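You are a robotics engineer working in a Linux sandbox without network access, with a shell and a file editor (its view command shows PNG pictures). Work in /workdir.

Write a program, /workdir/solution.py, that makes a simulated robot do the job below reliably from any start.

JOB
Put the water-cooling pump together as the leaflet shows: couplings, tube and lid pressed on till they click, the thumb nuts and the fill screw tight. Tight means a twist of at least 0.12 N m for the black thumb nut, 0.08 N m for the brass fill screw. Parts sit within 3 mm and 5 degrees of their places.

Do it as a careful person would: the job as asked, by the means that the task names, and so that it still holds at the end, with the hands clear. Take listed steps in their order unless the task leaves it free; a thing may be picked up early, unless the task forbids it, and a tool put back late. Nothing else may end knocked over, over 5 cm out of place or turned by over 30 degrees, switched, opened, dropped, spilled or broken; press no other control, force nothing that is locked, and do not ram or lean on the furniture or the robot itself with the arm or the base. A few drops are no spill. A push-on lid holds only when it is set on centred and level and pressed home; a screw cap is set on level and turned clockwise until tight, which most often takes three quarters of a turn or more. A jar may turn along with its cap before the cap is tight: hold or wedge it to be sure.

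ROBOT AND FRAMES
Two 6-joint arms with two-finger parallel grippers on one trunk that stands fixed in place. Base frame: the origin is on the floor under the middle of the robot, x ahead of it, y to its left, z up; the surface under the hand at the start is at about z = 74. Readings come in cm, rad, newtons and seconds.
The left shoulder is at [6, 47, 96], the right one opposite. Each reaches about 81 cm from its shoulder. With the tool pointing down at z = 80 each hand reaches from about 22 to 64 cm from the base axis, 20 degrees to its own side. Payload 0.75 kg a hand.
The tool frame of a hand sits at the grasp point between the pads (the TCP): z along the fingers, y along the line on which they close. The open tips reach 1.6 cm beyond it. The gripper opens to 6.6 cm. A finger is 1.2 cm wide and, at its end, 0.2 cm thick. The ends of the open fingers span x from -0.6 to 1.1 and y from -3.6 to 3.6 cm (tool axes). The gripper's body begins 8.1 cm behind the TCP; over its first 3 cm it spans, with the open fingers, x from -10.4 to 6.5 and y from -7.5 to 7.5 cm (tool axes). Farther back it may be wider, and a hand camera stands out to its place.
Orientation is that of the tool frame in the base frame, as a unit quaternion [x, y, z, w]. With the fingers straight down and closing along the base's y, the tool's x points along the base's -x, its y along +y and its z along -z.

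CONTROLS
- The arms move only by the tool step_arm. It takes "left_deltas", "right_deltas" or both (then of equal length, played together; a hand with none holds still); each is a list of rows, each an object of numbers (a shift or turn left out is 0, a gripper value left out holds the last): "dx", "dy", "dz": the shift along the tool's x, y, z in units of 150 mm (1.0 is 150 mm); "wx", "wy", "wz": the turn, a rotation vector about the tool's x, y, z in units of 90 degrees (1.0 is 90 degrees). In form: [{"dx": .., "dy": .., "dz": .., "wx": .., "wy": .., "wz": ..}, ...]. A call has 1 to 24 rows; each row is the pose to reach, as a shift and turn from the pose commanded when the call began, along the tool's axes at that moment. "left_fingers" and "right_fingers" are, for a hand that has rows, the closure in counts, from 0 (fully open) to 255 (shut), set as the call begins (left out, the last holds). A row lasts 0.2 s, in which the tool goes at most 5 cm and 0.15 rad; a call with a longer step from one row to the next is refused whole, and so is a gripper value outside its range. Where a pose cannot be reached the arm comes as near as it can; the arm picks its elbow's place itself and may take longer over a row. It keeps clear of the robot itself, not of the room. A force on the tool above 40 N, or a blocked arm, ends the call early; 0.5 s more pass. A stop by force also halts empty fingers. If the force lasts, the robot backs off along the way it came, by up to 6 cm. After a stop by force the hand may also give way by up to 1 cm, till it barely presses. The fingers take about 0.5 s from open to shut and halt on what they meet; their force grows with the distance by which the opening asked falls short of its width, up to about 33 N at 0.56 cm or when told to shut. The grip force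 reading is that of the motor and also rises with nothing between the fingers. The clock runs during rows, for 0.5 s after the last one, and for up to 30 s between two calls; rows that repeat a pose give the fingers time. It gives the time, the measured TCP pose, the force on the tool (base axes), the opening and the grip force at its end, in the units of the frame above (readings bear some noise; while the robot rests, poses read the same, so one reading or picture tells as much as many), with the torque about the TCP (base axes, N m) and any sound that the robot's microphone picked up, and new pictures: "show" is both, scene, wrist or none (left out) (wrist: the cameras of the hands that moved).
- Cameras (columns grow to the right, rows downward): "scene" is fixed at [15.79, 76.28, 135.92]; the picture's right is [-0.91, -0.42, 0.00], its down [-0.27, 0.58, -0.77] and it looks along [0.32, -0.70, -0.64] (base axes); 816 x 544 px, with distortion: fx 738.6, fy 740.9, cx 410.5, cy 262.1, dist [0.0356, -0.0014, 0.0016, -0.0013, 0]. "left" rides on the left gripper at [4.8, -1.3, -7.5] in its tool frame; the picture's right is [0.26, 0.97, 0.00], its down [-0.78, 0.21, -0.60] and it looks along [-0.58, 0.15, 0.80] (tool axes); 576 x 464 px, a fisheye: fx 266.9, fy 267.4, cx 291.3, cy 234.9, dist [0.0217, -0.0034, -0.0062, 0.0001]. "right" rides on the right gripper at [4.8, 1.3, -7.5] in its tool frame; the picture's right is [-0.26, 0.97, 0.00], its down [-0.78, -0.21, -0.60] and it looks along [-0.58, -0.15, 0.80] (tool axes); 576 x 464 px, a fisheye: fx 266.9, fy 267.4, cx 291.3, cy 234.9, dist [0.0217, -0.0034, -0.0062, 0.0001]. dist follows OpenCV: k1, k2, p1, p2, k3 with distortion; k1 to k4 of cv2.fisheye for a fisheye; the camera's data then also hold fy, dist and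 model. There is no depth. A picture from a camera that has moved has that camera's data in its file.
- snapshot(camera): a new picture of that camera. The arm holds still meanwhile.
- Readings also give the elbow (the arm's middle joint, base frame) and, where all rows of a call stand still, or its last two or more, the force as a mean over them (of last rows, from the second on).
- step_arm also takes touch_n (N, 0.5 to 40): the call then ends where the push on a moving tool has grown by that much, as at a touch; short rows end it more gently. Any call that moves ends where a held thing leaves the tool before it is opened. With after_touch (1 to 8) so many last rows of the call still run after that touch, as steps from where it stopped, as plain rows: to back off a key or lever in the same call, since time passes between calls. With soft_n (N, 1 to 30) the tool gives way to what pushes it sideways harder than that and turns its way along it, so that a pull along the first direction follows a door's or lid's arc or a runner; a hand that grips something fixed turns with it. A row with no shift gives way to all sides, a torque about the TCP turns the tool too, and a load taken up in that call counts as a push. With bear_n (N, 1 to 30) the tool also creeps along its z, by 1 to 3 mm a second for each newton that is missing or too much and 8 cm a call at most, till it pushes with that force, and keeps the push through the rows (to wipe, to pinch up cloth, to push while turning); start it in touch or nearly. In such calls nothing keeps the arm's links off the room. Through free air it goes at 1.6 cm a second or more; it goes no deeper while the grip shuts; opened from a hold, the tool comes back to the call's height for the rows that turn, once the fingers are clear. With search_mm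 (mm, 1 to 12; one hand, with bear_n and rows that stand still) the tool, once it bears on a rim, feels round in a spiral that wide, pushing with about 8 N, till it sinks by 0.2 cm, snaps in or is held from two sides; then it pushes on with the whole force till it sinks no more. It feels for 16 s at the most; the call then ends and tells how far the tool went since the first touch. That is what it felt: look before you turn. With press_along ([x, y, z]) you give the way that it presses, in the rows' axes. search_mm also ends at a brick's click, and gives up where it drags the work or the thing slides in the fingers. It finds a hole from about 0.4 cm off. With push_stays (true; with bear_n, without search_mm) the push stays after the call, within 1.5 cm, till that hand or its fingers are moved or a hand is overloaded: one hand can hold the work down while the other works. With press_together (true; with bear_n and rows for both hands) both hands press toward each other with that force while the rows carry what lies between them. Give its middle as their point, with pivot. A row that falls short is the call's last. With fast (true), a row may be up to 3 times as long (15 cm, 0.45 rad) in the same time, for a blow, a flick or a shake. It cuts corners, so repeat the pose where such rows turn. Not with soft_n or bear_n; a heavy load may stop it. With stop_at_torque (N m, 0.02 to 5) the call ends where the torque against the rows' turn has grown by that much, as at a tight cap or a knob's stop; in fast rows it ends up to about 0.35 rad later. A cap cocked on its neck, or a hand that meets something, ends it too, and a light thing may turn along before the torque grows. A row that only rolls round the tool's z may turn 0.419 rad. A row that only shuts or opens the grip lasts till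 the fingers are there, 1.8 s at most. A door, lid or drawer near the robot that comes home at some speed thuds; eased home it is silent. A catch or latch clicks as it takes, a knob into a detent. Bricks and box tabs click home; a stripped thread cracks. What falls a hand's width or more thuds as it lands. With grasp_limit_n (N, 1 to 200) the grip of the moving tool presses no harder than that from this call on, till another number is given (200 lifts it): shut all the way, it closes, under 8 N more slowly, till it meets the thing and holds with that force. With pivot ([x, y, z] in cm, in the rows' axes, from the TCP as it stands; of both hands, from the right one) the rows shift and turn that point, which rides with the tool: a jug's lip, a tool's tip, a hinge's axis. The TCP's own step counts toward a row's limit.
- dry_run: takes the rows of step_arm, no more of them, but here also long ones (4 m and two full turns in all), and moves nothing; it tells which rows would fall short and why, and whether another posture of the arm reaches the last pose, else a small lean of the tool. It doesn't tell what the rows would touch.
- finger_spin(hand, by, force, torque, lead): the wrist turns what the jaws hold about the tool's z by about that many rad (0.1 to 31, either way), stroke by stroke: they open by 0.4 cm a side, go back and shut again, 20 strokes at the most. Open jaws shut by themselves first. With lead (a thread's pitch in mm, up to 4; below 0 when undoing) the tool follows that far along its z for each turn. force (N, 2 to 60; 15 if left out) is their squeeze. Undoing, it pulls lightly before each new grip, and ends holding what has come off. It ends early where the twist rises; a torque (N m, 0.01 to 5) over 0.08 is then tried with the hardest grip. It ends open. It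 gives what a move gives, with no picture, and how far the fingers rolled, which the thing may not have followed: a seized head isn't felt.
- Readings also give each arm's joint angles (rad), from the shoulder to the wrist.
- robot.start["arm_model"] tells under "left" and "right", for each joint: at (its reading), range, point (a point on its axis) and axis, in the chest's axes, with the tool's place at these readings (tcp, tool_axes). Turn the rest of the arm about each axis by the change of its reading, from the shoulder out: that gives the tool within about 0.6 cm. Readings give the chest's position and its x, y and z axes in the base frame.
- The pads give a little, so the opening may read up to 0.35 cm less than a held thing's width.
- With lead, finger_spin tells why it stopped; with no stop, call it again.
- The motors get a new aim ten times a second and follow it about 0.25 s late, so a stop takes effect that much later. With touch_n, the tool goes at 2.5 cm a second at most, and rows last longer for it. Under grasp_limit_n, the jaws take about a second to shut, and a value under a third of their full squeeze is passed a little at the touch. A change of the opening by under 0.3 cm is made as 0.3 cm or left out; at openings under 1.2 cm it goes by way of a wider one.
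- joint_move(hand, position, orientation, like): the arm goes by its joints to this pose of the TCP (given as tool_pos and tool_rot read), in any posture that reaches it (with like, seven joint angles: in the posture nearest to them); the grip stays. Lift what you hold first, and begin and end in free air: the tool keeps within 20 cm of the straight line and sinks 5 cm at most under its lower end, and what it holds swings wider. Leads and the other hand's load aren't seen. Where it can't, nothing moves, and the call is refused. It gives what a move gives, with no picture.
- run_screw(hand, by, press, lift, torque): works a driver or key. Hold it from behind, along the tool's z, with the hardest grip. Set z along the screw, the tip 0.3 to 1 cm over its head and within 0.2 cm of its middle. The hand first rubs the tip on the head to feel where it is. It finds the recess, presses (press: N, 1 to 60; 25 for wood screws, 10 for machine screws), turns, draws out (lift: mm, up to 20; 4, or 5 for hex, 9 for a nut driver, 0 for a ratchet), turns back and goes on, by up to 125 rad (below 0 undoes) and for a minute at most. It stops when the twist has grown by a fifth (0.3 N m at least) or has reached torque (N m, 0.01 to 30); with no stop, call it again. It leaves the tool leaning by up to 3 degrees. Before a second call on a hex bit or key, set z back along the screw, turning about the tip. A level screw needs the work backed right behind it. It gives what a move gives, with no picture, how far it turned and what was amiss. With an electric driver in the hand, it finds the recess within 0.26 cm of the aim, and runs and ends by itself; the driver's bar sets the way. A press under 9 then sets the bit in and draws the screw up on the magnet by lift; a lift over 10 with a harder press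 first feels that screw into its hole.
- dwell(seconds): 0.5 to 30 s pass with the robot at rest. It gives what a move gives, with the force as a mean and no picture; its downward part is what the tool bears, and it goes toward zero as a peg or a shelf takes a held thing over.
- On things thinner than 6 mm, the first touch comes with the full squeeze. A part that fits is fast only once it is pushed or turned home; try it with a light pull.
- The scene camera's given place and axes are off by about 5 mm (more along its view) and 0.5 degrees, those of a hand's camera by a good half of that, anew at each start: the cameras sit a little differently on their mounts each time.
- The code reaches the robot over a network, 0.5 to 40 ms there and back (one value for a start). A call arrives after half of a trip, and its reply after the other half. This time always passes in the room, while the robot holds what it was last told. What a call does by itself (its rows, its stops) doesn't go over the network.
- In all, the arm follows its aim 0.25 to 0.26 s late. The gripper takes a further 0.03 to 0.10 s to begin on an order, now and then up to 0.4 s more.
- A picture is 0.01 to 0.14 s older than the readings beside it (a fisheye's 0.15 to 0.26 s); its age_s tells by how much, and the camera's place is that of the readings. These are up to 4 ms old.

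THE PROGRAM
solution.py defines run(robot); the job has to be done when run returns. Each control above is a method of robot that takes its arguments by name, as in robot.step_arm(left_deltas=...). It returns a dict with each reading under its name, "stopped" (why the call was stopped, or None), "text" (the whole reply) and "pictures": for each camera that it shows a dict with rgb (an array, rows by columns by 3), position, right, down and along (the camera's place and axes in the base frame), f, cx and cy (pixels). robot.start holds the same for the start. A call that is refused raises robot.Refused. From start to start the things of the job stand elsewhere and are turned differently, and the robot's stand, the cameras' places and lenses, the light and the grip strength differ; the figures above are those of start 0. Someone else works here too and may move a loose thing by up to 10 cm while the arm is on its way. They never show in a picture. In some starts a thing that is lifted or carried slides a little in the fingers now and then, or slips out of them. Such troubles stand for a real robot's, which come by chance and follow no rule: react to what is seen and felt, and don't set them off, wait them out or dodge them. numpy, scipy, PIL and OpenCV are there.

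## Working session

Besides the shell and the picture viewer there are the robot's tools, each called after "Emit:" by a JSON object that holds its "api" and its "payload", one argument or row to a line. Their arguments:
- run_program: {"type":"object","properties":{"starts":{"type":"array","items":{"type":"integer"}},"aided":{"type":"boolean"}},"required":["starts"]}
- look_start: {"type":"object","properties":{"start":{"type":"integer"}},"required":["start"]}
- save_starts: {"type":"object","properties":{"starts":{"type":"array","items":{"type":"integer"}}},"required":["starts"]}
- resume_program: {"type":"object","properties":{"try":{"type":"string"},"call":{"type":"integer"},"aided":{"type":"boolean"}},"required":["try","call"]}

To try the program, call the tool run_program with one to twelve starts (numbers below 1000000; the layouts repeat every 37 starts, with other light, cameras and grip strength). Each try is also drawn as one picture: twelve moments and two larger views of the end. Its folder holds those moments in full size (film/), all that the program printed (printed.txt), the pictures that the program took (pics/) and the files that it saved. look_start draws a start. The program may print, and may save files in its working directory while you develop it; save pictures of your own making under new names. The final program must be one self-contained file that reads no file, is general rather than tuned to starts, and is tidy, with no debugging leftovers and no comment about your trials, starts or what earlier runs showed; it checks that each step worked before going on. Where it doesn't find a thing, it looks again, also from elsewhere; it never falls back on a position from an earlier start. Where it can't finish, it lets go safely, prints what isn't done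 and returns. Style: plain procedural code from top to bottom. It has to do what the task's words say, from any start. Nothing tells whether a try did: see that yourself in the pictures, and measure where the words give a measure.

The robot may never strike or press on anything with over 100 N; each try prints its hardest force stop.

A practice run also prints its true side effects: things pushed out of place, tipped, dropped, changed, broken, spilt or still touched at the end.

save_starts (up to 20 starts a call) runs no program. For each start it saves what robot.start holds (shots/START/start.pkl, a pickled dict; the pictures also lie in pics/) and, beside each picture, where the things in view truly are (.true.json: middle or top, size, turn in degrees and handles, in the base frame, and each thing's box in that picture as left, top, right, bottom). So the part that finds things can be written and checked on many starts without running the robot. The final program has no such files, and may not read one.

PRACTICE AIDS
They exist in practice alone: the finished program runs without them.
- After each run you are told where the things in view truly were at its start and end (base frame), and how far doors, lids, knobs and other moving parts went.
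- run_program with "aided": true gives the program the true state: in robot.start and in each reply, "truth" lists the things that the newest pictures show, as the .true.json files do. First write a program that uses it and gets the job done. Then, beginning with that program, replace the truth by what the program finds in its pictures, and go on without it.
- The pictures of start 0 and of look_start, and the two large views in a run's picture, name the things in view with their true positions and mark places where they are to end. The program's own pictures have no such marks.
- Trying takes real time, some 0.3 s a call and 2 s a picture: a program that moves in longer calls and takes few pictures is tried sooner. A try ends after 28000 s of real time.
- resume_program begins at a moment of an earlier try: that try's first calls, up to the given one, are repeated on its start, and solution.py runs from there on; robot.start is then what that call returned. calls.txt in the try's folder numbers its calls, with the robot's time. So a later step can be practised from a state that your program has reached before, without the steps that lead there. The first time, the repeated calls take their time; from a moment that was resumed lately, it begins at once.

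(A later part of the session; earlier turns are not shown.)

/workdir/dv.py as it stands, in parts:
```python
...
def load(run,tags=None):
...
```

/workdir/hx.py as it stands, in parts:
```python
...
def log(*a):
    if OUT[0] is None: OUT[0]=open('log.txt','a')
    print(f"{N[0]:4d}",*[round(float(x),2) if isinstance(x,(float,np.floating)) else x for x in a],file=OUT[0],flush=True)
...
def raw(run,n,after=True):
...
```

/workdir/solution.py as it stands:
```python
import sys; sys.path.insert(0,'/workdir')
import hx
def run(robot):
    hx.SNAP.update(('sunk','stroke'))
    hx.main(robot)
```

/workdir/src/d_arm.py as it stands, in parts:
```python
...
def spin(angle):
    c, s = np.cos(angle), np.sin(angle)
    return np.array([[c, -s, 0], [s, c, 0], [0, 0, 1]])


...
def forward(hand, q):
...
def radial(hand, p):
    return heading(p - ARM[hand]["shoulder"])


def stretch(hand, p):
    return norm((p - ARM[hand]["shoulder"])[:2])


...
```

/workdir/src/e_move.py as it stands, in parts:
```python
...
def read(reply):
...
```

```bash
cd /workdir && stat -c %y runs/040_start7/solution.py runs/040_start7/ck/127* runs/040_start7/log.txt; sed -n '/===== coupling 1/,/lined coupling 1/p' runs/040_start7/log.txt | cut -c1-120; cat > t4.py <<'EOF'
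from hx import *
import re
P=__builtins__.print
for run in sys.argv[1:]:
    run=run.split('/')[-1];raw(run,100);L,M=pickle.load(open(f'runs/{run}/logs.pkl','rb'));txt=open(f'runs/{run}/log.txt').read()
    for m in re.finditer(r'(\d+) pressed (\d+)',txt):
        n=int(m[1]);k=(int(m[2])-6)//3+1;ms=[x for x in M if n-k-4<=x[0]<=n+1];T0=forward(ms[0][1],ms[0][2]+ARM[ms[0][1]]['zero']);R=spin(radial(ms[0][1],T0[:3,3])).T
        P(run,ms[0][5],ms[0][1],'stretch',round(stretch(ms[0][1],T0[:3,3])),'tool x',R@T0[:3,0])
        for x in ms[1:]:
            T=forward(x[1],x[2]+ARM[x[1]]['zero']);g=gap(T0,T);P('  ',x[0],R@g[:3],R@g[3:]/DEG,R@x[3])
EOF
python3 t4.py 040_start7
```

```text
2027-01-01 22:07:00.787087908 +0000
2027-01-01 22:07:01.607355646 +0000
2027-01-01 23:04:46.739501800 +0000
 736 ===== coupling 1 t 1394.8 cpu 10.67
 737 relay coupling 1 left [50.13  9.3  76.04] 0 0 [45.92 24.51 74.89]
 740 check coupling 1 0.59 127 [ 0.1   0.09 -0.   -0.   -0.01  0.03]
 740 flipped 0.52
 746 took coupling 1 1.66 1.75
 748 rival 0.76 [-0.04  0.05  0.05 -0.   -0.05  0.01]
 748 grip coupling 1 0.7 [-0.    0.05  0.01 -0.   -0.02  0.  ] 1.66
 751 rival 0.69 [-0.04  0.01  0.05 -0.   -0.04  0.01]
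 751 grip coupling 1 0.66 [-0.01 -0.    0.02 -0.   -0.02  0.01] 1.66
 753 down coupling 1 [ 0.14 -0.08 -0.03 -0.01 -0.01  0.  ]
 760 check coupling 1 0.64 126 [ 0.16  0.14 -0.03  0.01  0.    0.01]
 760 flipped 0.49
 761 relay coupling 1 left [44.88 26.66 75.64] -34 0 [45. 26. 74.]
 766 check coupling 1 0.46 102 [ 0.07  0.09  0.   -0.   -0.    0.03]
 766 flipped 0.38
 771 took coupling 1 1.64 1.75
 773 rival 0.88 [-0.03  0.08 -0.11 -0.    0.13  0.01]
 773 grip coupling 1 0.88 [0. 0. 0. 0. 0. 0.] 1.64
 777 grip coupling 1 0.79 [ 0.   -0.03  0.02  0.    0.   -0.02] 1.64
 777 PRINT coupling 1: the coupling 1 has slid in the fingers
 779 ===== coupling 1 t 1468.8 cpu 11.92
 783 rival 0.75 [-0.01 -0.08  0.03  0.   -0.03 -0.03]
 783 grip coupling 1 0.73 [ 0.02 -0.09 -0.01  0.   -0.   -0.04] 1.64
 785 down coupling 1 [ 0.21 -0.15 -0.03 -0.   -0.01  0.  ]
 792 check coupling 1 0.63 89 [ 0.11 -0.07 -0.05 -0.01 -0.01  0.  ]
 792 flipped 0.41
 793 relay coupling 1 left [45.97 25.44 75.63] -34 0 [45. 26. 74.]
 796 check coupling 1 0.51 101 [ 0.03  0.06  0.03  0.01  0.01 -0.02]
 796 flipped 0.42
 800 took coupling 1 1.64 1.75
 802 rival 0.73 [-0.23  0.05  0.22 -0.   -0.07  0.  ]
 802 grip coupling 1 0.67 [-0.05  0.02  0.03 -0.    0.    0.  ] 1.64
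 805 rival 0.74 [ 0.03  0.01 -0.08  0.    0.15 -0.02]
 805 grip coupling 1 0.74 [0. 0. 0. 0. 0. 0.] 1.64
 805 PRINT coupling 1: the coupling 1 has slid in the fingers
 807 ===== coupling 1 t 1523.6 cpu 23.34
 810 rival 0.77 [-0.02  0.02  0.05 -0.   -0.04  0.01]
 810 grip coupling 1 0.72 [ 0.02  0.02 -0.02 -0.   -0.    0.01] 1.64
 812 down coupling 1 [ 0.26  0.02 -0.04 -0.   -0.01 -0.  ]
 819 check coupling 1 0.62 88 [ 0.11 -0.07 -0.02 -0.   -0.01 -0.04]
 819 flipped 0.38
 820 relay coupling 1 left [45.98 25.53 75.64] -34 0 [45. 26. 74.]
 823 check coupling 1 0.53 101 [-0.04 -0.05 -0.03 -0.   -0.01  0.03]
 823 flipped 0.34
 828 took coupling 1 1.64 1.75
 830 rival 0.81 [ 0.01  0.01 -0.06  0.    0.12 -0.01]
 830 grip coupling 1 0.68 [-0.06  0.02  0.02 -0.    0.01  0.  ] 1.64
 833 rival 0.74 [-0.02  0.02  0.    0.    0.13 -0.02]
 833 grip coupling 1 0.6 [-0.1   0.01  0.08  0.   -0.   -0.  ] 1.64
 835 down coupling 1 [ 0.05 -0.18  0.09 -0.   -0.   -0.  ]
 842 check coupling 1 0.73 144 [ 0.02  0.18  0.04  0.   -0.   -0.  ]
 842 flipped 0.36
 843 bring coupling 1 left [45.37 25.83 78.04]
 847 check coupling 1 0.77 83 [-0.06 -0.08  0.01 -0.    0.   -0.  ]
 847 flipped 0.49
 853 took coupling 1 0.96 1.05
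 855 rival 0.79 [-0.09  0.04  0.31  0.    0.02 -0.  ]
 855 grip coupling 1 0.74 [-0.02  0.    0.04  0.    0.   -0.  ] 0.96
 860 rival 0.8 [-0.04  0.04  0.18  0.    0.01 -0.  ]
 860 grip coupling 1 0.77 [-0.01  0.02  0.04 -0.    0.   -0.  ] 0.96
 860 pump 0.91 398 [ 0.01 -0.03  0.02 -0.    0.   -0.  ]
 864 rival 0.84 [-0.08  0.07  0.3  -0.    0.02 -0.  ]
 864 grip coupling 1 0.77 [-0.02  0.02  0.03 -0.   -0.   -0.  ] 0.96
 864 pump 0.9 397 [-0.01  0.03  0.02  0.   -0.    0.  ]
 864 lined coupling 1 [-0.06  0.06  1.04] TRUE [0.08 0.06 1.08] tilt 1 yaw -31 ERR [-0.13 -0.03  0.04] left
040_start7 coupling 1 left stretch 44 tool x [-0.79  0.61 -0.  ]
   867 [ 0.05 -0.02 -0.54] [ 0.18 -0.32 -0.13] [-6.8  -0.13  3.7 ]
   869 [ 0.04 -0.05 -0.68] [ 0.07 -0.34 -0.12] [-2.91 -0.8  15.  ]
   870 [ 0.04 -0.02 -0.75] [ 0.06 -0.23 -0.04] [-5.51 -0.3  15.7 ]
   871 [ 0.06 -0.02 -0.79] [ 0.08 -0.34 -0.04] [ 4.42 -0.21 20.3 ]
   872 [-0.06  0.03 -1.28] [0.28 0.04 0.22] [ 3.18  0.19 14.1 ]
   873 [-0.09  0.06 -1.31] [0.26 0.15 0.06] [-1.58 -0.62 -3.4 ]
040_start7 coupling 2 left stretch 46 tool x [0.26 0.97 0.01]
   933 [0.01 0.06 0.03] [-0. -0. -0.] [-0.66  0.61 -1.7 ]
   935 [ 0.02  0.11 -0.51] [ 0.06 -0.16  0.03] [-2.56  0.31  4.5 ]
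   937 [-0.    0.1  -0.73] [ 0.02 -0.    0.03] [-4.19  0.31 15.8 ]
   938 [-0.02  0.12 -0.77] [-0.04  0.15 -0.08] [-5.98 -0.75 17.8 ]
   939 [-0.01  0.08 -1.16] [-0.02  0.41  0.04] [-6.31 -1.4  15.7 ]
   940 [-0.02  0.08 -1.13] [-0.03  0.41 -0.07] [-12.36   1.02  -1.8 ]
040_start7 tube left stretch 48 tool x [ 0.61 -0.79  0.01]
   1059 [-0.07 -0.24 -0.  ] [-0.12  0.34 -0.26] [ 3.19  1.32 -0.9 ]
   1061 [-0.21 -0.2  -1.18] [-0.1   0.69 -0.13] [-4.24  0.9  -1.5 ]
   1063 [-0.23 -0.19 -1.23] [ 0.02  0.69 -0.21] [-7.43 -0.42 10.  ]
   1064 [-0.24 -0.17 -1.23] [ 0.02  0.69 -0.21] [-6.67 -0.26 12.1 ]
   1065 [-0.24 -0.17 -1.24] [ 0.13  0.81 -0.21] [-5.87  1.41 15.3 ]
   1066 [-0.25 -0.18 -1.25] [ 0.13  0.81 -0.21] [-2.54  0.97 17.6 ]
   1067 [-0.19 -0.16 -1.36] [ 0.14  0.69 -0.2 ] [-0.85  0.54 19.2 ]
   1068 [-0.2  -0.15 -1.33] [ 0.14  0.69 -0.2 ] [-4.73  0.77 -3.  ]
040_start7 lid left stretch 48 tool x [ 0.44 -0.9  -0.  ]
   1126 [ 0.1   0.06 -0.08] [-0.02 -0.23  0.1 ] [ 0.53 -0.79 -1.5 ]
   1128 [ 0.03  0.1  -0.86] [ 0.11 -0.24  0.05] [-4.74  0.25 -0.2 ]
   1130 [ 0.09  0.1  -0.99] [-0.   -0.23  0.06] [-3.2  -0.05 10.7 ]
   1131 [ 0.11  0.1  -1.01] [ 0.1  -0.35  0.06] [-5.47  0.44 15.2 ]
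   1132 [ 0.11  0.09 -1.01] [-0.   -0.23  0.06] [-0.82  0.25 17.7 ]
   1133 [ 0.12  0.08 -1.03] [-0.01 -0.35  0.06] [ 2.18 -0.29 21.2 ]
   1134 [ 0.08  0.07 -1.13] [-0.   -0.23  0.06] [-0.33  0.38 22.6 ]
   1135 [ 0.08  0.07 -1.1 ] [ 0.01 -0.12  0.06] [-15.47   0.59  -3.2 ]
```

```bash
cd /workdir && wc -l src/*.py && ls
```

```text
   87 src/a_geom.py
   75 src/b_models.py
  320 src/c_vision.py
  137 src/d_arm.py
   91 src/e_move.py
  105 src/f_see.py
  383 src/g_plan.py
  210 src/h_afind.py
  341 src/h_handle.py
  318 src/i_job.py
 2067 total
E.pkl
__pycache__
an1.py
an10.py
an11.py
an12.py
an13.py
an14.py
an15.py
an16.py
an17.py
an18.py
an19.py
an2.py
an20.py
an21.py
an22.py
an23.py
an24.py
an25.py
an26.py
an27.py
an28.py
an29.py
an3.py
an30.py
an31.py
an32.py
an33.py
an34.py
an35.py
an36.py
an36.txt
an37.py
an38.py
an39.py
an4.py
an5.py
an6.py
an7.py
an8.py
an9.py
arms.pkl
cal.pkl
cal0.pkl
cal1.pkl
ck
colours.pkl
dev.py
dv.py
ex.py
exp1.py
exp2.py
hx.py
lay.py
pics
pl.py
pl0.txt
pl1.txt
runs
sh.py
shots
solution.py
src
src_v1
st.py
start0
sv.py
svcal.pkl
t1.py
t2.py
t3.py
t4.py
trunk.pkl
v
vw.py
zoom.py
zz.py
```

```bash
cd /workdir && cat src/i_job.py
```

```text
# ---------------------------------------------------------------- mounting

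# Heights over the seat: where a part is lined up, where it is lowered to, and what shows that it went in.
DESCENT = {"impeller": (0.7, 0.12, 9), "ring": (1.1, 1.1, 9), "top": (3.15, 1.9, 2.4), "nut": (1.0, 0.2, 9),
           "coupling": (1.15, 0.0, 0.7), "strainer": (1.4, 0.1, 0.6), "tube": (1.35, 0.05, 0.6), "lid": (1.2, 0.3, 9),
           "screw": (1.1, 0.45, 9)}
PRESSED = ("coupling", "tube", "lid")
# The turns that a thread takes, and the torque at which a stroke ends.
THREADS = {"nut": (6.0, 0.13), "screw": (4.9, 0.1)}
NUDGES = [(0, 0), (0, 0), (0.12, 0), (-0.12, 0), (0, 0.12), (0, -0.12), (0.22, 0), (-0.22, 0)]


def check_pump(pic, reach):
    """Updates the pump's pose from a picture. False if it isn't where it was."""
    B = level(THINGS["body"])
    T, score, count, _ = refit(pic, "body", B, (0.4, 0.06, 0.003, 0.03), reach)
    note("pump", score, count, gap(THINGS["body"], T))
    if score > 0.55 and count > 25:
        THINGS["body"] = T
    return score > 0.55 and count > 25


def offset(name):
    """How far a part is from its seat, in the pump's axes."""
    return at(inv(THINGS["body"]), THINGS[name][:3, 3]) - SEATS[name]


def approach(name, hand):
    """Brings the held part over its seat. Returns the pose on the pump that it is to get."""
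    arm = ARM[hand]
    poses = seat_poses(name, hand, arm["grip"], scenery(name))
    pose = next((p["pose"] for p in poses[:8] if arm_gets_there(hand, holding(hand, p["pose"]))), None)
    if pose is None:
        put_away(hand)
        raise Mishap("the hand can't take the %s to its seat" % name)
    local = inv(THINGS["body"]) @ pose
    over, found = shifted(holding(hand, pose), (HOVER[kind(name)] + 1.2) * Z), []
    views = [over]
    if name == "top":
        beside = [shifted(over, y * over[:3, 1]) for y in (7, -7)]
        views = sorted((T for T in beside if strain(hand, T, 6.6, scenery(name), 0) < np.inf),
                       key=lambda T: norm(gap(tool(hand), T)[:3]))
    for T in views:
        travel(hand, T)
        pic = look(hand)
        check_grip(hand, pic)
        if not check_pump(pic, 14):
            forget("body")
            raise Mishap("the pump is not where it was")
        found.append(THINGS["body"])
    if len(found) > 1:
        THINGS["body"] = twisted(found[0], gap(*found) / 2, found[0][:3, 3])
    travel(hand, shifted(holding(hand, THINGS["body"] @ local), (HOVER[kind(name)] + 1.2) * Z))
    return local


def over_seat(hand, local, height, nudge=(0, 0)):
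    return shifted(holding(hand, THINGS["body"] @ local), height * Z + tool(hand)[:3, :2] @ nudge)


def line_up(name, hand, local, height, nudge, tolerance=0.07):
    """Holds the part at this height over its seat, centred by what the camera shows."""
    for _ in range(4):
        settle(hand, over_seat(hand, local, height, nudge), tolerance)
        pic = look(hand)
        check_grip(hand, pic)
        if name != "top":
            check_pump(pic, 0)
        miss = norm((over_seat(hand, local, height, nudge) @ ARM[hand]["grip"] - THINGS[name])[:2, 3])
        seen("lined", name)
        if miss < tolerance:
            break
    show(pic, name, "body")
    slant = angle_between(ARM[hand]["grip"][:3, 2], -Z)
    if name != "top" and slant > (3.5 if kind(name) in THREADED else 8) * DEG or norm(offset(name)[:2]) > 0.8:
        rise(hand, HOVER[kind(name)] + 1.2 - height)
        put_away(hand)
        raise Mishap("the %s sits askew in the fingers" % name)


def sink(name, hand, height):
    """Lowers the held part to a height over its seat. Returns the height that it gets to."""
    move(hand, shifted(tool(hand), (height - offset(name)[2]) * Z), 0.5)
    check_width(hand)
    seen("sunk", name)
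    return offset(name)[2]


def press_home(hand, T):
    """Pushes ever harder, with the tool at T, until there is a click."""
    clicks = STATE["clicks"]
    for force in range(6, 34, 3):
        play(hand, [pressing(hand, T, force)] * 3)
        if STATE["clicks"] > clicks or norm(ARM[hand]["force"]) > 34:
            break
    note("pressed", force, ARM[hand]["force"], STATE["clicks"] > clicks)
    play(hand, [backward(hand, T) - ARM[hand]["zero"] - SAG] * 2)
    return STATE["clicks"] > clicks


def roll(hand, end, rate, **options):
    """Rolls the wrist toward this angle. Returns how far it got, and whether a torque stopped it."""
    arm = ARM[hand]
    start, by = arm["q"][5], np.clip(end - arm["aim"][5], -24 * rate, 24 * rate)
    count = min(24, int(abs(by) / rate) + 1)
    rows = [{"wz": float(by * (k + 1) / count / (90 * DEG))} for k in range(count)]
    stopped = call("step_arm", **{hand + "_deltas": rows}, **options)["stopped"]
    arm["aim"] = arm["q"].copy() if stopped else arm["aim"] + by * np.eye(6)[5]
    return arm["q"][5] - start, "torque" in (stopped or "")


def thread_takes(name, hand):
    """Gives the part its first stroke, and tries with a light pull whether the thread holds it."""
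    STATE["turned"] = roll(hand, 2.85, 0.24, stop_at_torque=THREADS[kind(name)][1])[0]
    check_width(hand)
    before = tool(hand)
    move(hand, shifted(before, 0.5 * Z), 0.5)
    seen("pulled", name, gap(before, tool(hand))[:3], ARM[hand]["force"])
    if tool(hand)[2, 3] - before[2, 3] > 0.3:
        return False
    move(hand, before, 0.5)
    return True


def insert(name, hand, local, nudge):
    """One try at setting the held part into its seat. True if it went in."""
    part = kind(name)
    start, depth, limit = DESCENT[part]
    if offset(name)[2] > HOVER[part] > start + 1:
        line_up(name, hand, local, HOVER[part], (0, 0), 0.25)
    line_up(name, hand, local, start, nudge)
    clicks = STATE["clicks"]
    if depth < start and sink(name, hand, depth) > limit:
        return False
    if part == "top":
        return sink(name, hand, -0.4) < 0.35
    if part in PRESSED:
        return STATE["clicks"] > clicks or press_home(hand, over_seat(hand, local, 0, nudge))
    return part not in THREADED or thread_takes(name, hand)


def screw_down(name, hand):
    """Turns the part, which its thread holds, stroke by stroke until it is tight."""
    arm, grip, stops = ARM[hand], MOUNTING[kind(name)], 0
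    turns, torque = THREADS[kind(name)]
    for stroke in range(26):
        roll(hand, -2.8, 0.41)
        if stroke % 3 == 2 and not check_pump(look(hand), 6):
            raise Mishap("the pump is not where it was")
        R, left = pointing(heading(-tool(hand)[:3, 0])), max(0, 1 - STATE["turned"] / (2 * np.pi * turns))
        point = at(THINGS["body"], np.add(SEATS[name], grip["point"])) + left * (DESCENT[kind(name)][1] + 0.2) * Z
        settle(hand, frame(point - R @ [grip["pad"][0], 0, grip["pad"][1]], R), 0.15)
        shut(hand, 200)
        turned, stopped = 0, False
        if abs(arm["width"] - arm["girth"]) < 0.4:
            turned, stopped = roll(hand, 2.85, 0.24 if left > 0.42 else 0.125, stop_at_torque=torque)
        STATE["turned"] += turned * (arm["width"] > 0.5)
        stops = (stops if turned < 1.0 else 0) + 1 if stopped else 0
        seen("stroke", name, STATE["turned"] / 2 / np.pi, turned, stopped, arm["width"])
        release(hand, grip["opening"])
        if stops > 1 or STATE["turned"] > 2 * np.pi * (turns + 3):
            return
    raise Mishap("the %s does not get tight" % name)


def check_seat(name, hand, local):
    """Looks whether the part that was let go sits on its seat."""
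    pic = step_back(hand, "body" if name not in THINGS else name)
    THINGS[name] = THINGS["body"] @ local
    check_pump(pic, 6)
    P = THINGS["body"] @ local
    score = refit(pic, name, P, (0.08, 0.04, 0.015, 0.01))[1]
    THINGS[name], rival, _, _ = refit(pic, name, P, (0.3, 0.25, 0.1, 0.02), 8)
    seen("left", name, score, rival, THINGS[name][:3, 2])
    show(pic, name, "body")
    return score > CONVINCING[kind(name)] - 0.25 and score > rival - 0.15


def mount(name, hand):
    part, arm = kind(name), ARM[hand]
    local = approach(name, hand)
    for nudge in NUDGES:
        if insert(name, hand, local, nudge):
            break
        rise(hand, DESCENT[part][0] + 0.4 - offset(name)[2], 0.5)
    else:
        rise(hand, HOVER[part])
        put_away(hand)
        raise Mishap("the %s does not go in" % name)
    release(hand, {"ring": 0.9, "impeller": 4.4}.get(part, MOUNTING[part]["opening"]))
    THINGS[name] = THINGS["body"] @ local
    if part in THREADED:
        screw_down(name, hand)
    if not check_seat(name, hand, local):
        raise Mishap("the %s does not sit right" % name)
    MOUNTED[name] = np.array(SEATS[name], float)
    del THINGS[name]


# ---------------------------------------------------------------- the job

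def survey_poses():
    return [(hand, frame((x, side * y, z), pointing(side * yaw * DEG, pitch * DEG)))
            for hand, side in zip(HANDS, (1, -1)) for x, y, z, yaw, pitch in SURVEY]


def wake(start):
    for hand in HANDS:
        read_arm_model(start, hand)
    read(start)
    for hand in HANDS:
        arm = ARM[hand]
        arm["aim"] = arm["q"] - SAG
        arm["mount"] = arm["seen mount"] = find_mount(hand, start["pictures"][hand])[1]


def survey():
    """Looks the table over with both hands, learns their errors and finds the things."""
    pics = []
    for hand, T in survey_poses():
        if STATE.get("busy") != hand:
            move(other(hand), home(other(hand)), 3.5, arc=True)
            STATE["busy"] = hand
        move(hand, T, 3.5, arc=True)
        pics.append(look(hand))
    calibrate(pics)
    map_table(pics)
    inventory(pics)


def search(name):
    """Looks for a thing, first around where it was last seen, then everywhere."""
    busy, pics = STATE["busy"], []
    centre = LAST_SEEN[name][:3, 3] * [1, 1, 0] + TABLE * Z if name in LAST_SEEN else np.array([40, 0, TABLE])
    points = centre + np.array([r * way(yaw) for r in (3, 7, 11) for yaw in YAWS])
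    views = sorted(survey_poses(), key=lambda v: -(in_view(*v, points) / np.linalg.norm(points - v[1][:3, 3], axis=1)).sum())
    yaws = radial(busy, centre) + np.array([0, -70, 70]) * DEG
    views[:0] = [(busy, frame(centre - 3 * way(yaw), pointing(yaw))) for yaw in yaws]
    floor = TABLE + 13 + 7 * (name == "body" and "strainer" in MOUNTED)
    rise(busy, floor - tool(busy)[2, 3])
    for count, (hand, T) in enumerate(views, 1):
        held, poses = ARM[hand]["held"], (lifted(hand, T, floor + up) for up in (0, 4, 8, 12))
        T = next((U for U in poses if U is not None and from_trunk(U) > 0.5
                  and room(scenery(held), U, loaded_points(hand)) > 1.5), None)
        if T is not None:
            travel(hand, T)
            pics.append(look(hand))
            pics[-1]["free"][covered(pics[-1], [(shape_of(held), THINGS[held])] if held else [])] = 0
        if count in (3, 7, 13, len(views)):
            inventory(pics, count > 3)
            if name in THINGS:
                return
    raise Mishap("the %s is nowhere to be seen" % name)


def recover():
    """Brings the hands to rest, clear of the work, after a mishap."""
    hand = STATE["busy"]
    arm = ARM[hand]
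    play(hand, [arm["q"] - SAG] * 5)
    name = arm["held"]
    if name and arm["width"] < 0.15:
        forget(name)
    elif name == "body" or name and "body" in THINGS and norm(offset(name) / [0.4, 0.4, DESCENT[kind(name)][0] - 0.4]) < 1:
        release(hand, arm["plan"]["opening"])
    elif name:
        arm["girth"] = arm["width"]
    rise(hand, 3)


def install(name):
    """One attempt at a step of the leaflet."""
    for needed in ("body", name):
        if needed not in THINGS:
            search(needed)
    for hand in HANDS:
        arm = ARM[hand]
        if arm["held"] and (arm["held"] != name or arm["plan"]["place"] is not None):
            put_away(hand)
    if not any(arm["held"] for arm in ARM.values()):
        if not STATE.get("placed") or pump_cost(THINGS["body"]) == np.inf:
            place_pump(False)
            STATE["placed"] = True
        bring(name)
    mount(name, next(hand for hand in HANDS if ARM[hand]["held"]))


def assemble():
    for name in SEATS:
        for attempt in range(8):
            if name in MOUNTED:
                break
            mark(name)
            try:
                install(name)
            except Mishap as mishap:
                print("%s: %s" % (name, mishap))
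                recover()
        if name not in MOUNTED:
            return


def run(robot):
    STATE["robot"] = robot
    wake(robot.start)
    survey()
    assemble()
    finish()


def finish():
    for hand in HANDS:
        if ARM[hand]["held"]:
            put_away(hand)
    travel(STATE["busy"], home(STATE["busy"]))
    undone = [name for name in SEATS if name not in MOUNTED]
    print("Not done: " + ", ".join(undone) if undone else "The pump is assembled.")
```

```bash
cd /workdir && cat src/h_handle.py
```

```text
# ---------------------------------------------------------------- getting about

def open_to(hand, width):
    play(hand, [ARM[hand]["aim"]] * 2, **{hand + "_fingers": int(np.clip(38.2 * (6.6 - width), 0, 255))})


def shut(hand, force):
    play(hand, [ARM[hand]["aim"]] * 3, **{hand + "_fingers": 255}, grasp_limit_n=force)


def settle(hand, T, tolerance=0.1, tries=3):
    """Moves to T until the readings show the tool within the tolerance. Returns what is left."""
    for _ in range(tries):
        move(hand, T, 1.2)
        miss = norm(gap(T, tool(hand))[:3] * [1, 1, 0.7])
        if miss < tolerance:
            break
    return miss


def rise(hand, height, pace=1.5):
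    """Lifts the tool straight up, as far as the arm reaches."""
    for up in np.arange(height, 0.3, -1.0):
        if joints_for(hand, shifted(tool(hand), up * Z), 0.01) is not None:
            move(hand, shifted(tool(hand), up * Z), pace)
            return


def loaded_points(hand):
    """The points of the gripper and of what it holds, in the tool frame."""
    arm = ARM[hand]
    points = hand_points(round(arm["width"], 1))
    if not arm["held"]:
        return points
    load = thing_points(arm["held"])
    return np.vstack([points, np.c_[at(arm["grip"], load[:, :3]), load[:, 3]]])


def leg_room(hand, A, B, arc, world, points):
    """The least gap around the hand on its way from A to B."""
    count = int(max(norm(gap(A, B)[:3]) / 1.5, np.abs(backward(hand, A) - backward(hand, B)).max() / 0.12)) + 2
    least = 2.0
    for share in np.linspace(0, 1, count):
        T = between(hand, A, B, share, arc)
        if from_trunk(T) < -0.6:
            return -1.0
        least = min(least, room(world, T, points), above_table(T, points))
    return least


def lifted(hand, T, z):
    """The reachable pose at height z that is nearest to being straight over T."""
    for back in (0, 2, 4, 7, 10, 14):
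        U = shifted(T, max(0, z - T[2, 3]) * Z - back * way(radial(hand, T[:3, 3])))
        if joints_for(hand, U, 0.0) is not None:
            return U


def route(hand, start, goal, world, points):
    """The lowest clear way between two poses: its least gap, and its legs as (pose, arc)."""
    first, last = (max(0, 1.3 - min(room(world, T, points), above_table(T, points))) for T in (start, goal))
    best = (-9.0, [(goal, True)])
    for z in max(start[2, 3], goal[2, 3]) + np.array([0, 2, 4, 7, 10, 14, 18, 23]):
        A, B = lifted(hand, start, z), lifted(hand, goal, z)
        if A is None or B is None:
            continue
        far = norm(gap(A, B)[:2]) > 1.5 or norm(gap(A, B)[3:]) > 0.15
        least = min(leg_room(hand, A, B, True, world, points) + (0 if far else max(first, last)),
                    leg_room(hand, start, A, False, world, points) + first,
                    leg_room(hand, B, goal, False, world, points) + last)
        best = max(best, (least, [(A, False), (B, True), (goal, False)]), key=lambda b: b[0])
        if least >= 1.2:
            break
    return best


def home(hand):
    return frame((27, 43 if hand == "left" else -43, 103), pointing(0))


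def travel(hand, goal, pace=3.5):
    """Takes the hand to a pose by a clear way, with the other hand out of it."""
    if STATE["busy"] != hand:
        travel(other(hand), home(other(hand)))
    STATE["busy"] = hand
    world, points = scenery(ARM[hand]["held"]), loaded_points(hand)
    least, legs = route(hand, tool(hand), goal, world, points)
    if least < 1.2:
        via = frame(ARM[hand]["shoulder"] + 40 * way(0.6 * radial(hand, goal[:3, 3])) + 4 * Z, pointing(0))
        first, second = route(hand, tool(hand), via, world, points), route(hand, via, goal, world, points)
        if min(first[0], second[0]) > least + 0.2:
            least, legs = min(first[0], second[0]), first[1] + second[1]
    if least < 0:
        raise Mishap("there is no clear way")
    for T, arc in legs:
        if norm(gap(tool(hand), T) * [1, 1, 1, 10, 10, 10]) > 0.5:
            move(hand, T, pace if arc else 0.7 * pace, arc=arc)


def below_top(name, T):
    """How far the fingertips of a tool at T are below the top of a thing."""
    points = outline(shape_of(name), 50 * X, 1.0)[0]
    return at(THINGS[name], points)[:, 2].max() - at(T, [0.35, 0, 1.6])[2]


def view_over(hand, name, T):
    """A pose near grasp T from which the camera sees the thing well."""
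    points, world = at(THINGS[name], thing_points(name)[:, :3]), scenery()
    clear, ahead = below_top(name, T), np.cross(T[:3, 1], Z)
    best = (-9, shifted(T, 2.5 * Z))
    for up, back in itertools.product((2.5, 4.5, 1.2, 0.6), (0, 2, 4, 6, 9, -2, -4)):
        U = shifted(T, (clear + up) * Z - back * ahead)
        worth = in_view(hand, U, points).mean() - 0.015 * abs(back) - 0.02 * abs(up - 2.5)
        if worth > best[0] and strain(hand, U, 6.6, world, 0) < np.inf:
            best = (worth, U)
    return best[1]


# ---------------------------------------------------------------- taking and putting down

def flipped(name, T):
    """A round thing's pose after it is turned end over end."""
    return twisted(T, np.r_[0, 0, 0, np.pi * unit(np.cross(T[:3, 2], Z + 0.1 * X))], middle(name, T))


def check_place(pic, name, reach):
    """Updates the pose of a resting thing from a close picture."""
    P = THINGS[name]
    spread = (0.6, 0.06, 0.006 if stance(P) else 0.03, 0.12)
    T, score, count, _ = refit(pic, name, P, spread, reach)
    note("check", name, score, count, gap(P, T))
    if kind(name) == "coupling":
        U, rival, _, _ = refit(pic, name, flipped(name, P), spread, reach)
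        note("flipped", rival)
        T, score = (U, rival) if rival > score + 0.1 else (T, score)
    THINGS[name] = T
    show(pic, name)
    if score < CONVINCING[kind(name)] - 0.13 or count < 15:
        THINGS[name] = P
        forget(name)
        raise Mishap("the %s is not where it was" % name)


def check_width(hand):
    arm = ARM[hand]
    name = arm["held"]
    if not max(0.15, arm["girth"] - 0.6) < arm["width"] < arm["girth"] + 0.45:
        if arm["width"] < 0.15:
            forget(name)
        raise Mishap("the %s is not in the fingers as it should be" % name)


def check_grip(hand, pic):
    """Updates the pose of the held thing from a picture, as it was taken or as it has slid since."""
    check_width(hand)
    arm, T = ARM[hand], tool(hand)
    name, taken = arm["held"], T @ arm["taken"]
    turn, pad = np.kron(np.eye(2), T[:3, :3]), at(T, [0.35, 0, 1.1])
    shape, near = shape_of(name), neighbours(pic, name, taken)

    def fitted(start, spread):
        return fit(pic, shape, start, (taken, pad, turn @ np.diag(spread) ** 2 @ turn.T), near, (8, 4, 2))[:2]

    firm = (0.15, 0.04, 0.1, 0.04, 0.04, 0.08) if name == "ring" else (0.15, 0.04, 0.06, 0.008, 0.015, 0.02)
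    P, score = fitted(THINGS[name], firm)
    if score < 0.78:
        starts = [twisted(taken, np.r_[0, 0, 0, angle * T[:3, 1]], pad) for angle in (0, 0.25, -0.25, 0.5, -0.5)]
        slid, rival = max((fitted(slide(pic, shape, start, 24, near)[1], (0.6, 0.04, 0.6, firm[3], 0.3, firm[5]))
                           for start in starts), key=lambda f: f[1])
        note("rival", rival, gap(arm["taken"], inv(T) @ slid))
        if rival > max(score + 0.2, 0.6):
            P, score, arm["taken"] = slid, rival, inv(T) @ slid
    note("grip", name, score, gap(arm["taken"], inv(T) @ P), arm["width"])
    if score > CONVINCING[kind(name)] - 0.2:
        arm["grip"], THINGS[name] = inv(T) @ P, P
    show(pic, name)


def close_on(name, plan):
    arm = ARM[plan["hand"]]
    grip = squared(inv(tool(plan["hand"])) @ THINGS[name], plan["hold"])
    shut(plan["hand"], plan["hold"]["squeeze"])
    arm.update(held=name, plan=plan, grip=grip, taken=grip, girth=girth(name, grip, plan["opening"]))
    note("took", name, arm["width"], arm["girth"])


def grasp_at(name, plan):
    """Looks at a thing from close by and closes the fingers on it as planned."""
    hand, before = plan["hand"], THINGS[name]
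    FAILED.append((hand, plan["tool"]))
    if ARM[hand]["width"] < 6.4:
        open_to(hand, 6.6)
    travel(hand, view_over(hand, name, plan["tool"]))
    check_place(look(hand), name, 25)
    point, moved = at(before, plan["hold"]["point"]), gap(before, THINGS[name])
    turn = moved[5] if kind(name) in OBLONG or not stance(before) else 0
    T = twisted(plan["tool"], np.r_[at(THINGS[name], plan["hold"]["point"]) - point, 0, 0, turn], point)
    if (norm(moved * [1, 1, 1, 4, 4, 4]) > 2 or joints_for(hand, T, 0.0) is None
            or room(scenery(), T, hand_points(plan["opening"])) < -0.2):
        raise Mishap("the %s lies a little elsewhere" % name)
    if plan["opening"] < 6.4:
        open_to(hand, plan["opening"])
    over = shifted(T, min(below_top(name, T) + 0.8, tool(hand)[2, 3] - T[2, 3]) * Z)
    if norm(gap(tool(hand), over)[:2]) > 3:
        travel(hand, over)
    settle(hand, over, 0.2, 2)
    if settle(hand, T, 0.12) > 0.45:
        raise Mishap("the fingers do not get down to the %s" % name)
    close_on(name, plan)
    try:
        check_width(hand)
    except Mishap:
        ARM[hand]["held"] = None
        open_to(hand, plan["opening"])
        raise
    FAILED.pop()


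def take(name, plan):
    grasp_at(name, plan)
    rise(plan["hand"], 3.0)
    check_grip(plan["hand"], look(plan["hand"]))


def holding(hand, P):
    """The tool pose that holds the held thing at P."""
    return P @ inv(ARM[hand]["grip"])


def release(hand, width):
    arm = ARM[hand]
    play(hand, [arm["q"] - SAG])
    arm["held"] = None
    open_to(hand, width)


def step_back(hand, name):
    """Takes the open hand off a thing and a picture of it."""
    T = tool(hand)
    rise(hand, 1.5, 0.7)
    rise(hand, below_top(name, tool(hand)) + 1.0)
    open_to(hand, 6.6)
    travel(hand, view_over(hand, name, T))
    return look(hand)


def set_down(hand, P):
    """Puts the held thing on the table at about P and sees how it has come to rest."""
    arm = ARM[hand]
    name = arm["held"]
    travel(hand, shifted(holding(hand, P), 2.0 * Z))
    check_grip(hand, look(hand))
    T = holding(hand, P)
    if joints_for(hand, T, 0.0) is None or above_table(T, hand_points(arm["plan"]["opening"])) < -0.25:
        raise Mishap("the %s has slid in the fingers" % name)
    settle(hand, shifted(T, 0.5 * Z), 0.3, 2)
    move(hand, shifted(tool(hand), (T[2, 3] - 0.1 - tool(hand)[2, 3]) * Z), 0.5)
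    note("down", name, gap(P, THINGS[name]))
    check_width(hand)
    release(hand, arm["plan"]["hold"]["opening"])
    THINGS[name] = resting(name, P[:3, :3], middle(name))
    check_place(step_back(hand, name), name, 12)


def put_away(hand):
    """Puts down what the hand holds, wherever there is room."""
    arm = ARM[hand]
    name, plan = arm["held"], {**arm["plan"], "grip": arm["grip"]}
    found = next(itertools.chain(*(placings(name, [plan], 0, wanted) for wanted in (3, 2, 0))), None)
    if found is None:
        raise Mishap("there is no room to put the %s down" % name)
    set_down(hand, found["place"])


def first_possible(plans):
    return next((plan for plan in itertools.islice(plans, 30) if arm_gets_there(plan["hand"], plan["tool"])), None)


def relay(name, keep_off=()):
    """Puts a part, or else what keeps the hand from it, on a better spot."""
    plan = first_possible(relay_plans(name, keep_off))
    if plan is None and in_the_way(name):
        P = THINGS[name]
        keep_off = [*keep_off, ([drum(12, -6, 6, "clear")], inv(frame(middle(name, P))), middle(name, P), 9.0)]
        name = in_the_way(name)
        plan = first_possible(relay_plans(name, keep_off))
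    if plan is None:
        raise Mishap("the %s can't be grasped" % name)
    note("relay", name, plan["hand"], plan["tool"][:3, 3], plan["pitch"], plan["skew"], plan["place"][:3, 3])
    take(name, plan)
    set_down(plan["hand"], plan["place"])


def bring(name):
    """Gets a part upright into a hand that can mount it, by way of the table where needed."""
    for _ in range(6):
        plan = first_possible(mounting_plans(name, THINGS[name], scenery(), {}))
        if plan:
            note("bring", name, plan["hand"], plan["tool"][:3, 3])
            return take(name, plan)
        relay(name)
    raise Mishap("the %s does not get to the pump" % name)


def level(B):
    return frame(np.r_[B[:2, 3], TABLE], spin(heading(B[:3, 0])))


def slide_pump(plan):
    """Draws the pump, which is too heavy to carry, over the mat."""
    hand = plan["hand"]
    grasp_at("body", plan)
    start, goal = tool(hand), holding(hand, plan["place"])
    goal[2, 3] = start[2, 3] + 0.5
    try:
        move(hand, shifted(start, 0.5 * Z), 0.5)
        move(hand, goal, 1.0)
        note("slid", gap(goal, tool(hand)), ARM[hand]["force"])
    finally:
        release(hand, 6.6)
        THINGS["body"] = level(THINGS["body"])
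    check_place(step_back(hand, "body"), "body", 25)


def place_pump(must):
    """Moves the pump to where the hands can work on it from above, if that is needed or pays."""
    for _ in range(12):
        plan = first_possible(pump_plans(must or pump_cost(THINGS["body"]) == np.inf))
        if plan is None:
            return
        note("pump", plan["hand"], plan["pitch"], plan["place"][:3, 3], plan["blockers"], plan["cost"])
        if not plan["blockers"]:
            return slide_pump(plan)
        shape = SHAPES["body"]
        swept = [(shape, inv(T), T[:3, 3], 11.0) for T in slide_path(THINGS["body"], plan["place"])[::-2]]
        STATE["pump goal"] = plan["place"]
        try:
            relay(plan["blockers"][0], swept)
        finally:
            del STATE["pump goal"]
```

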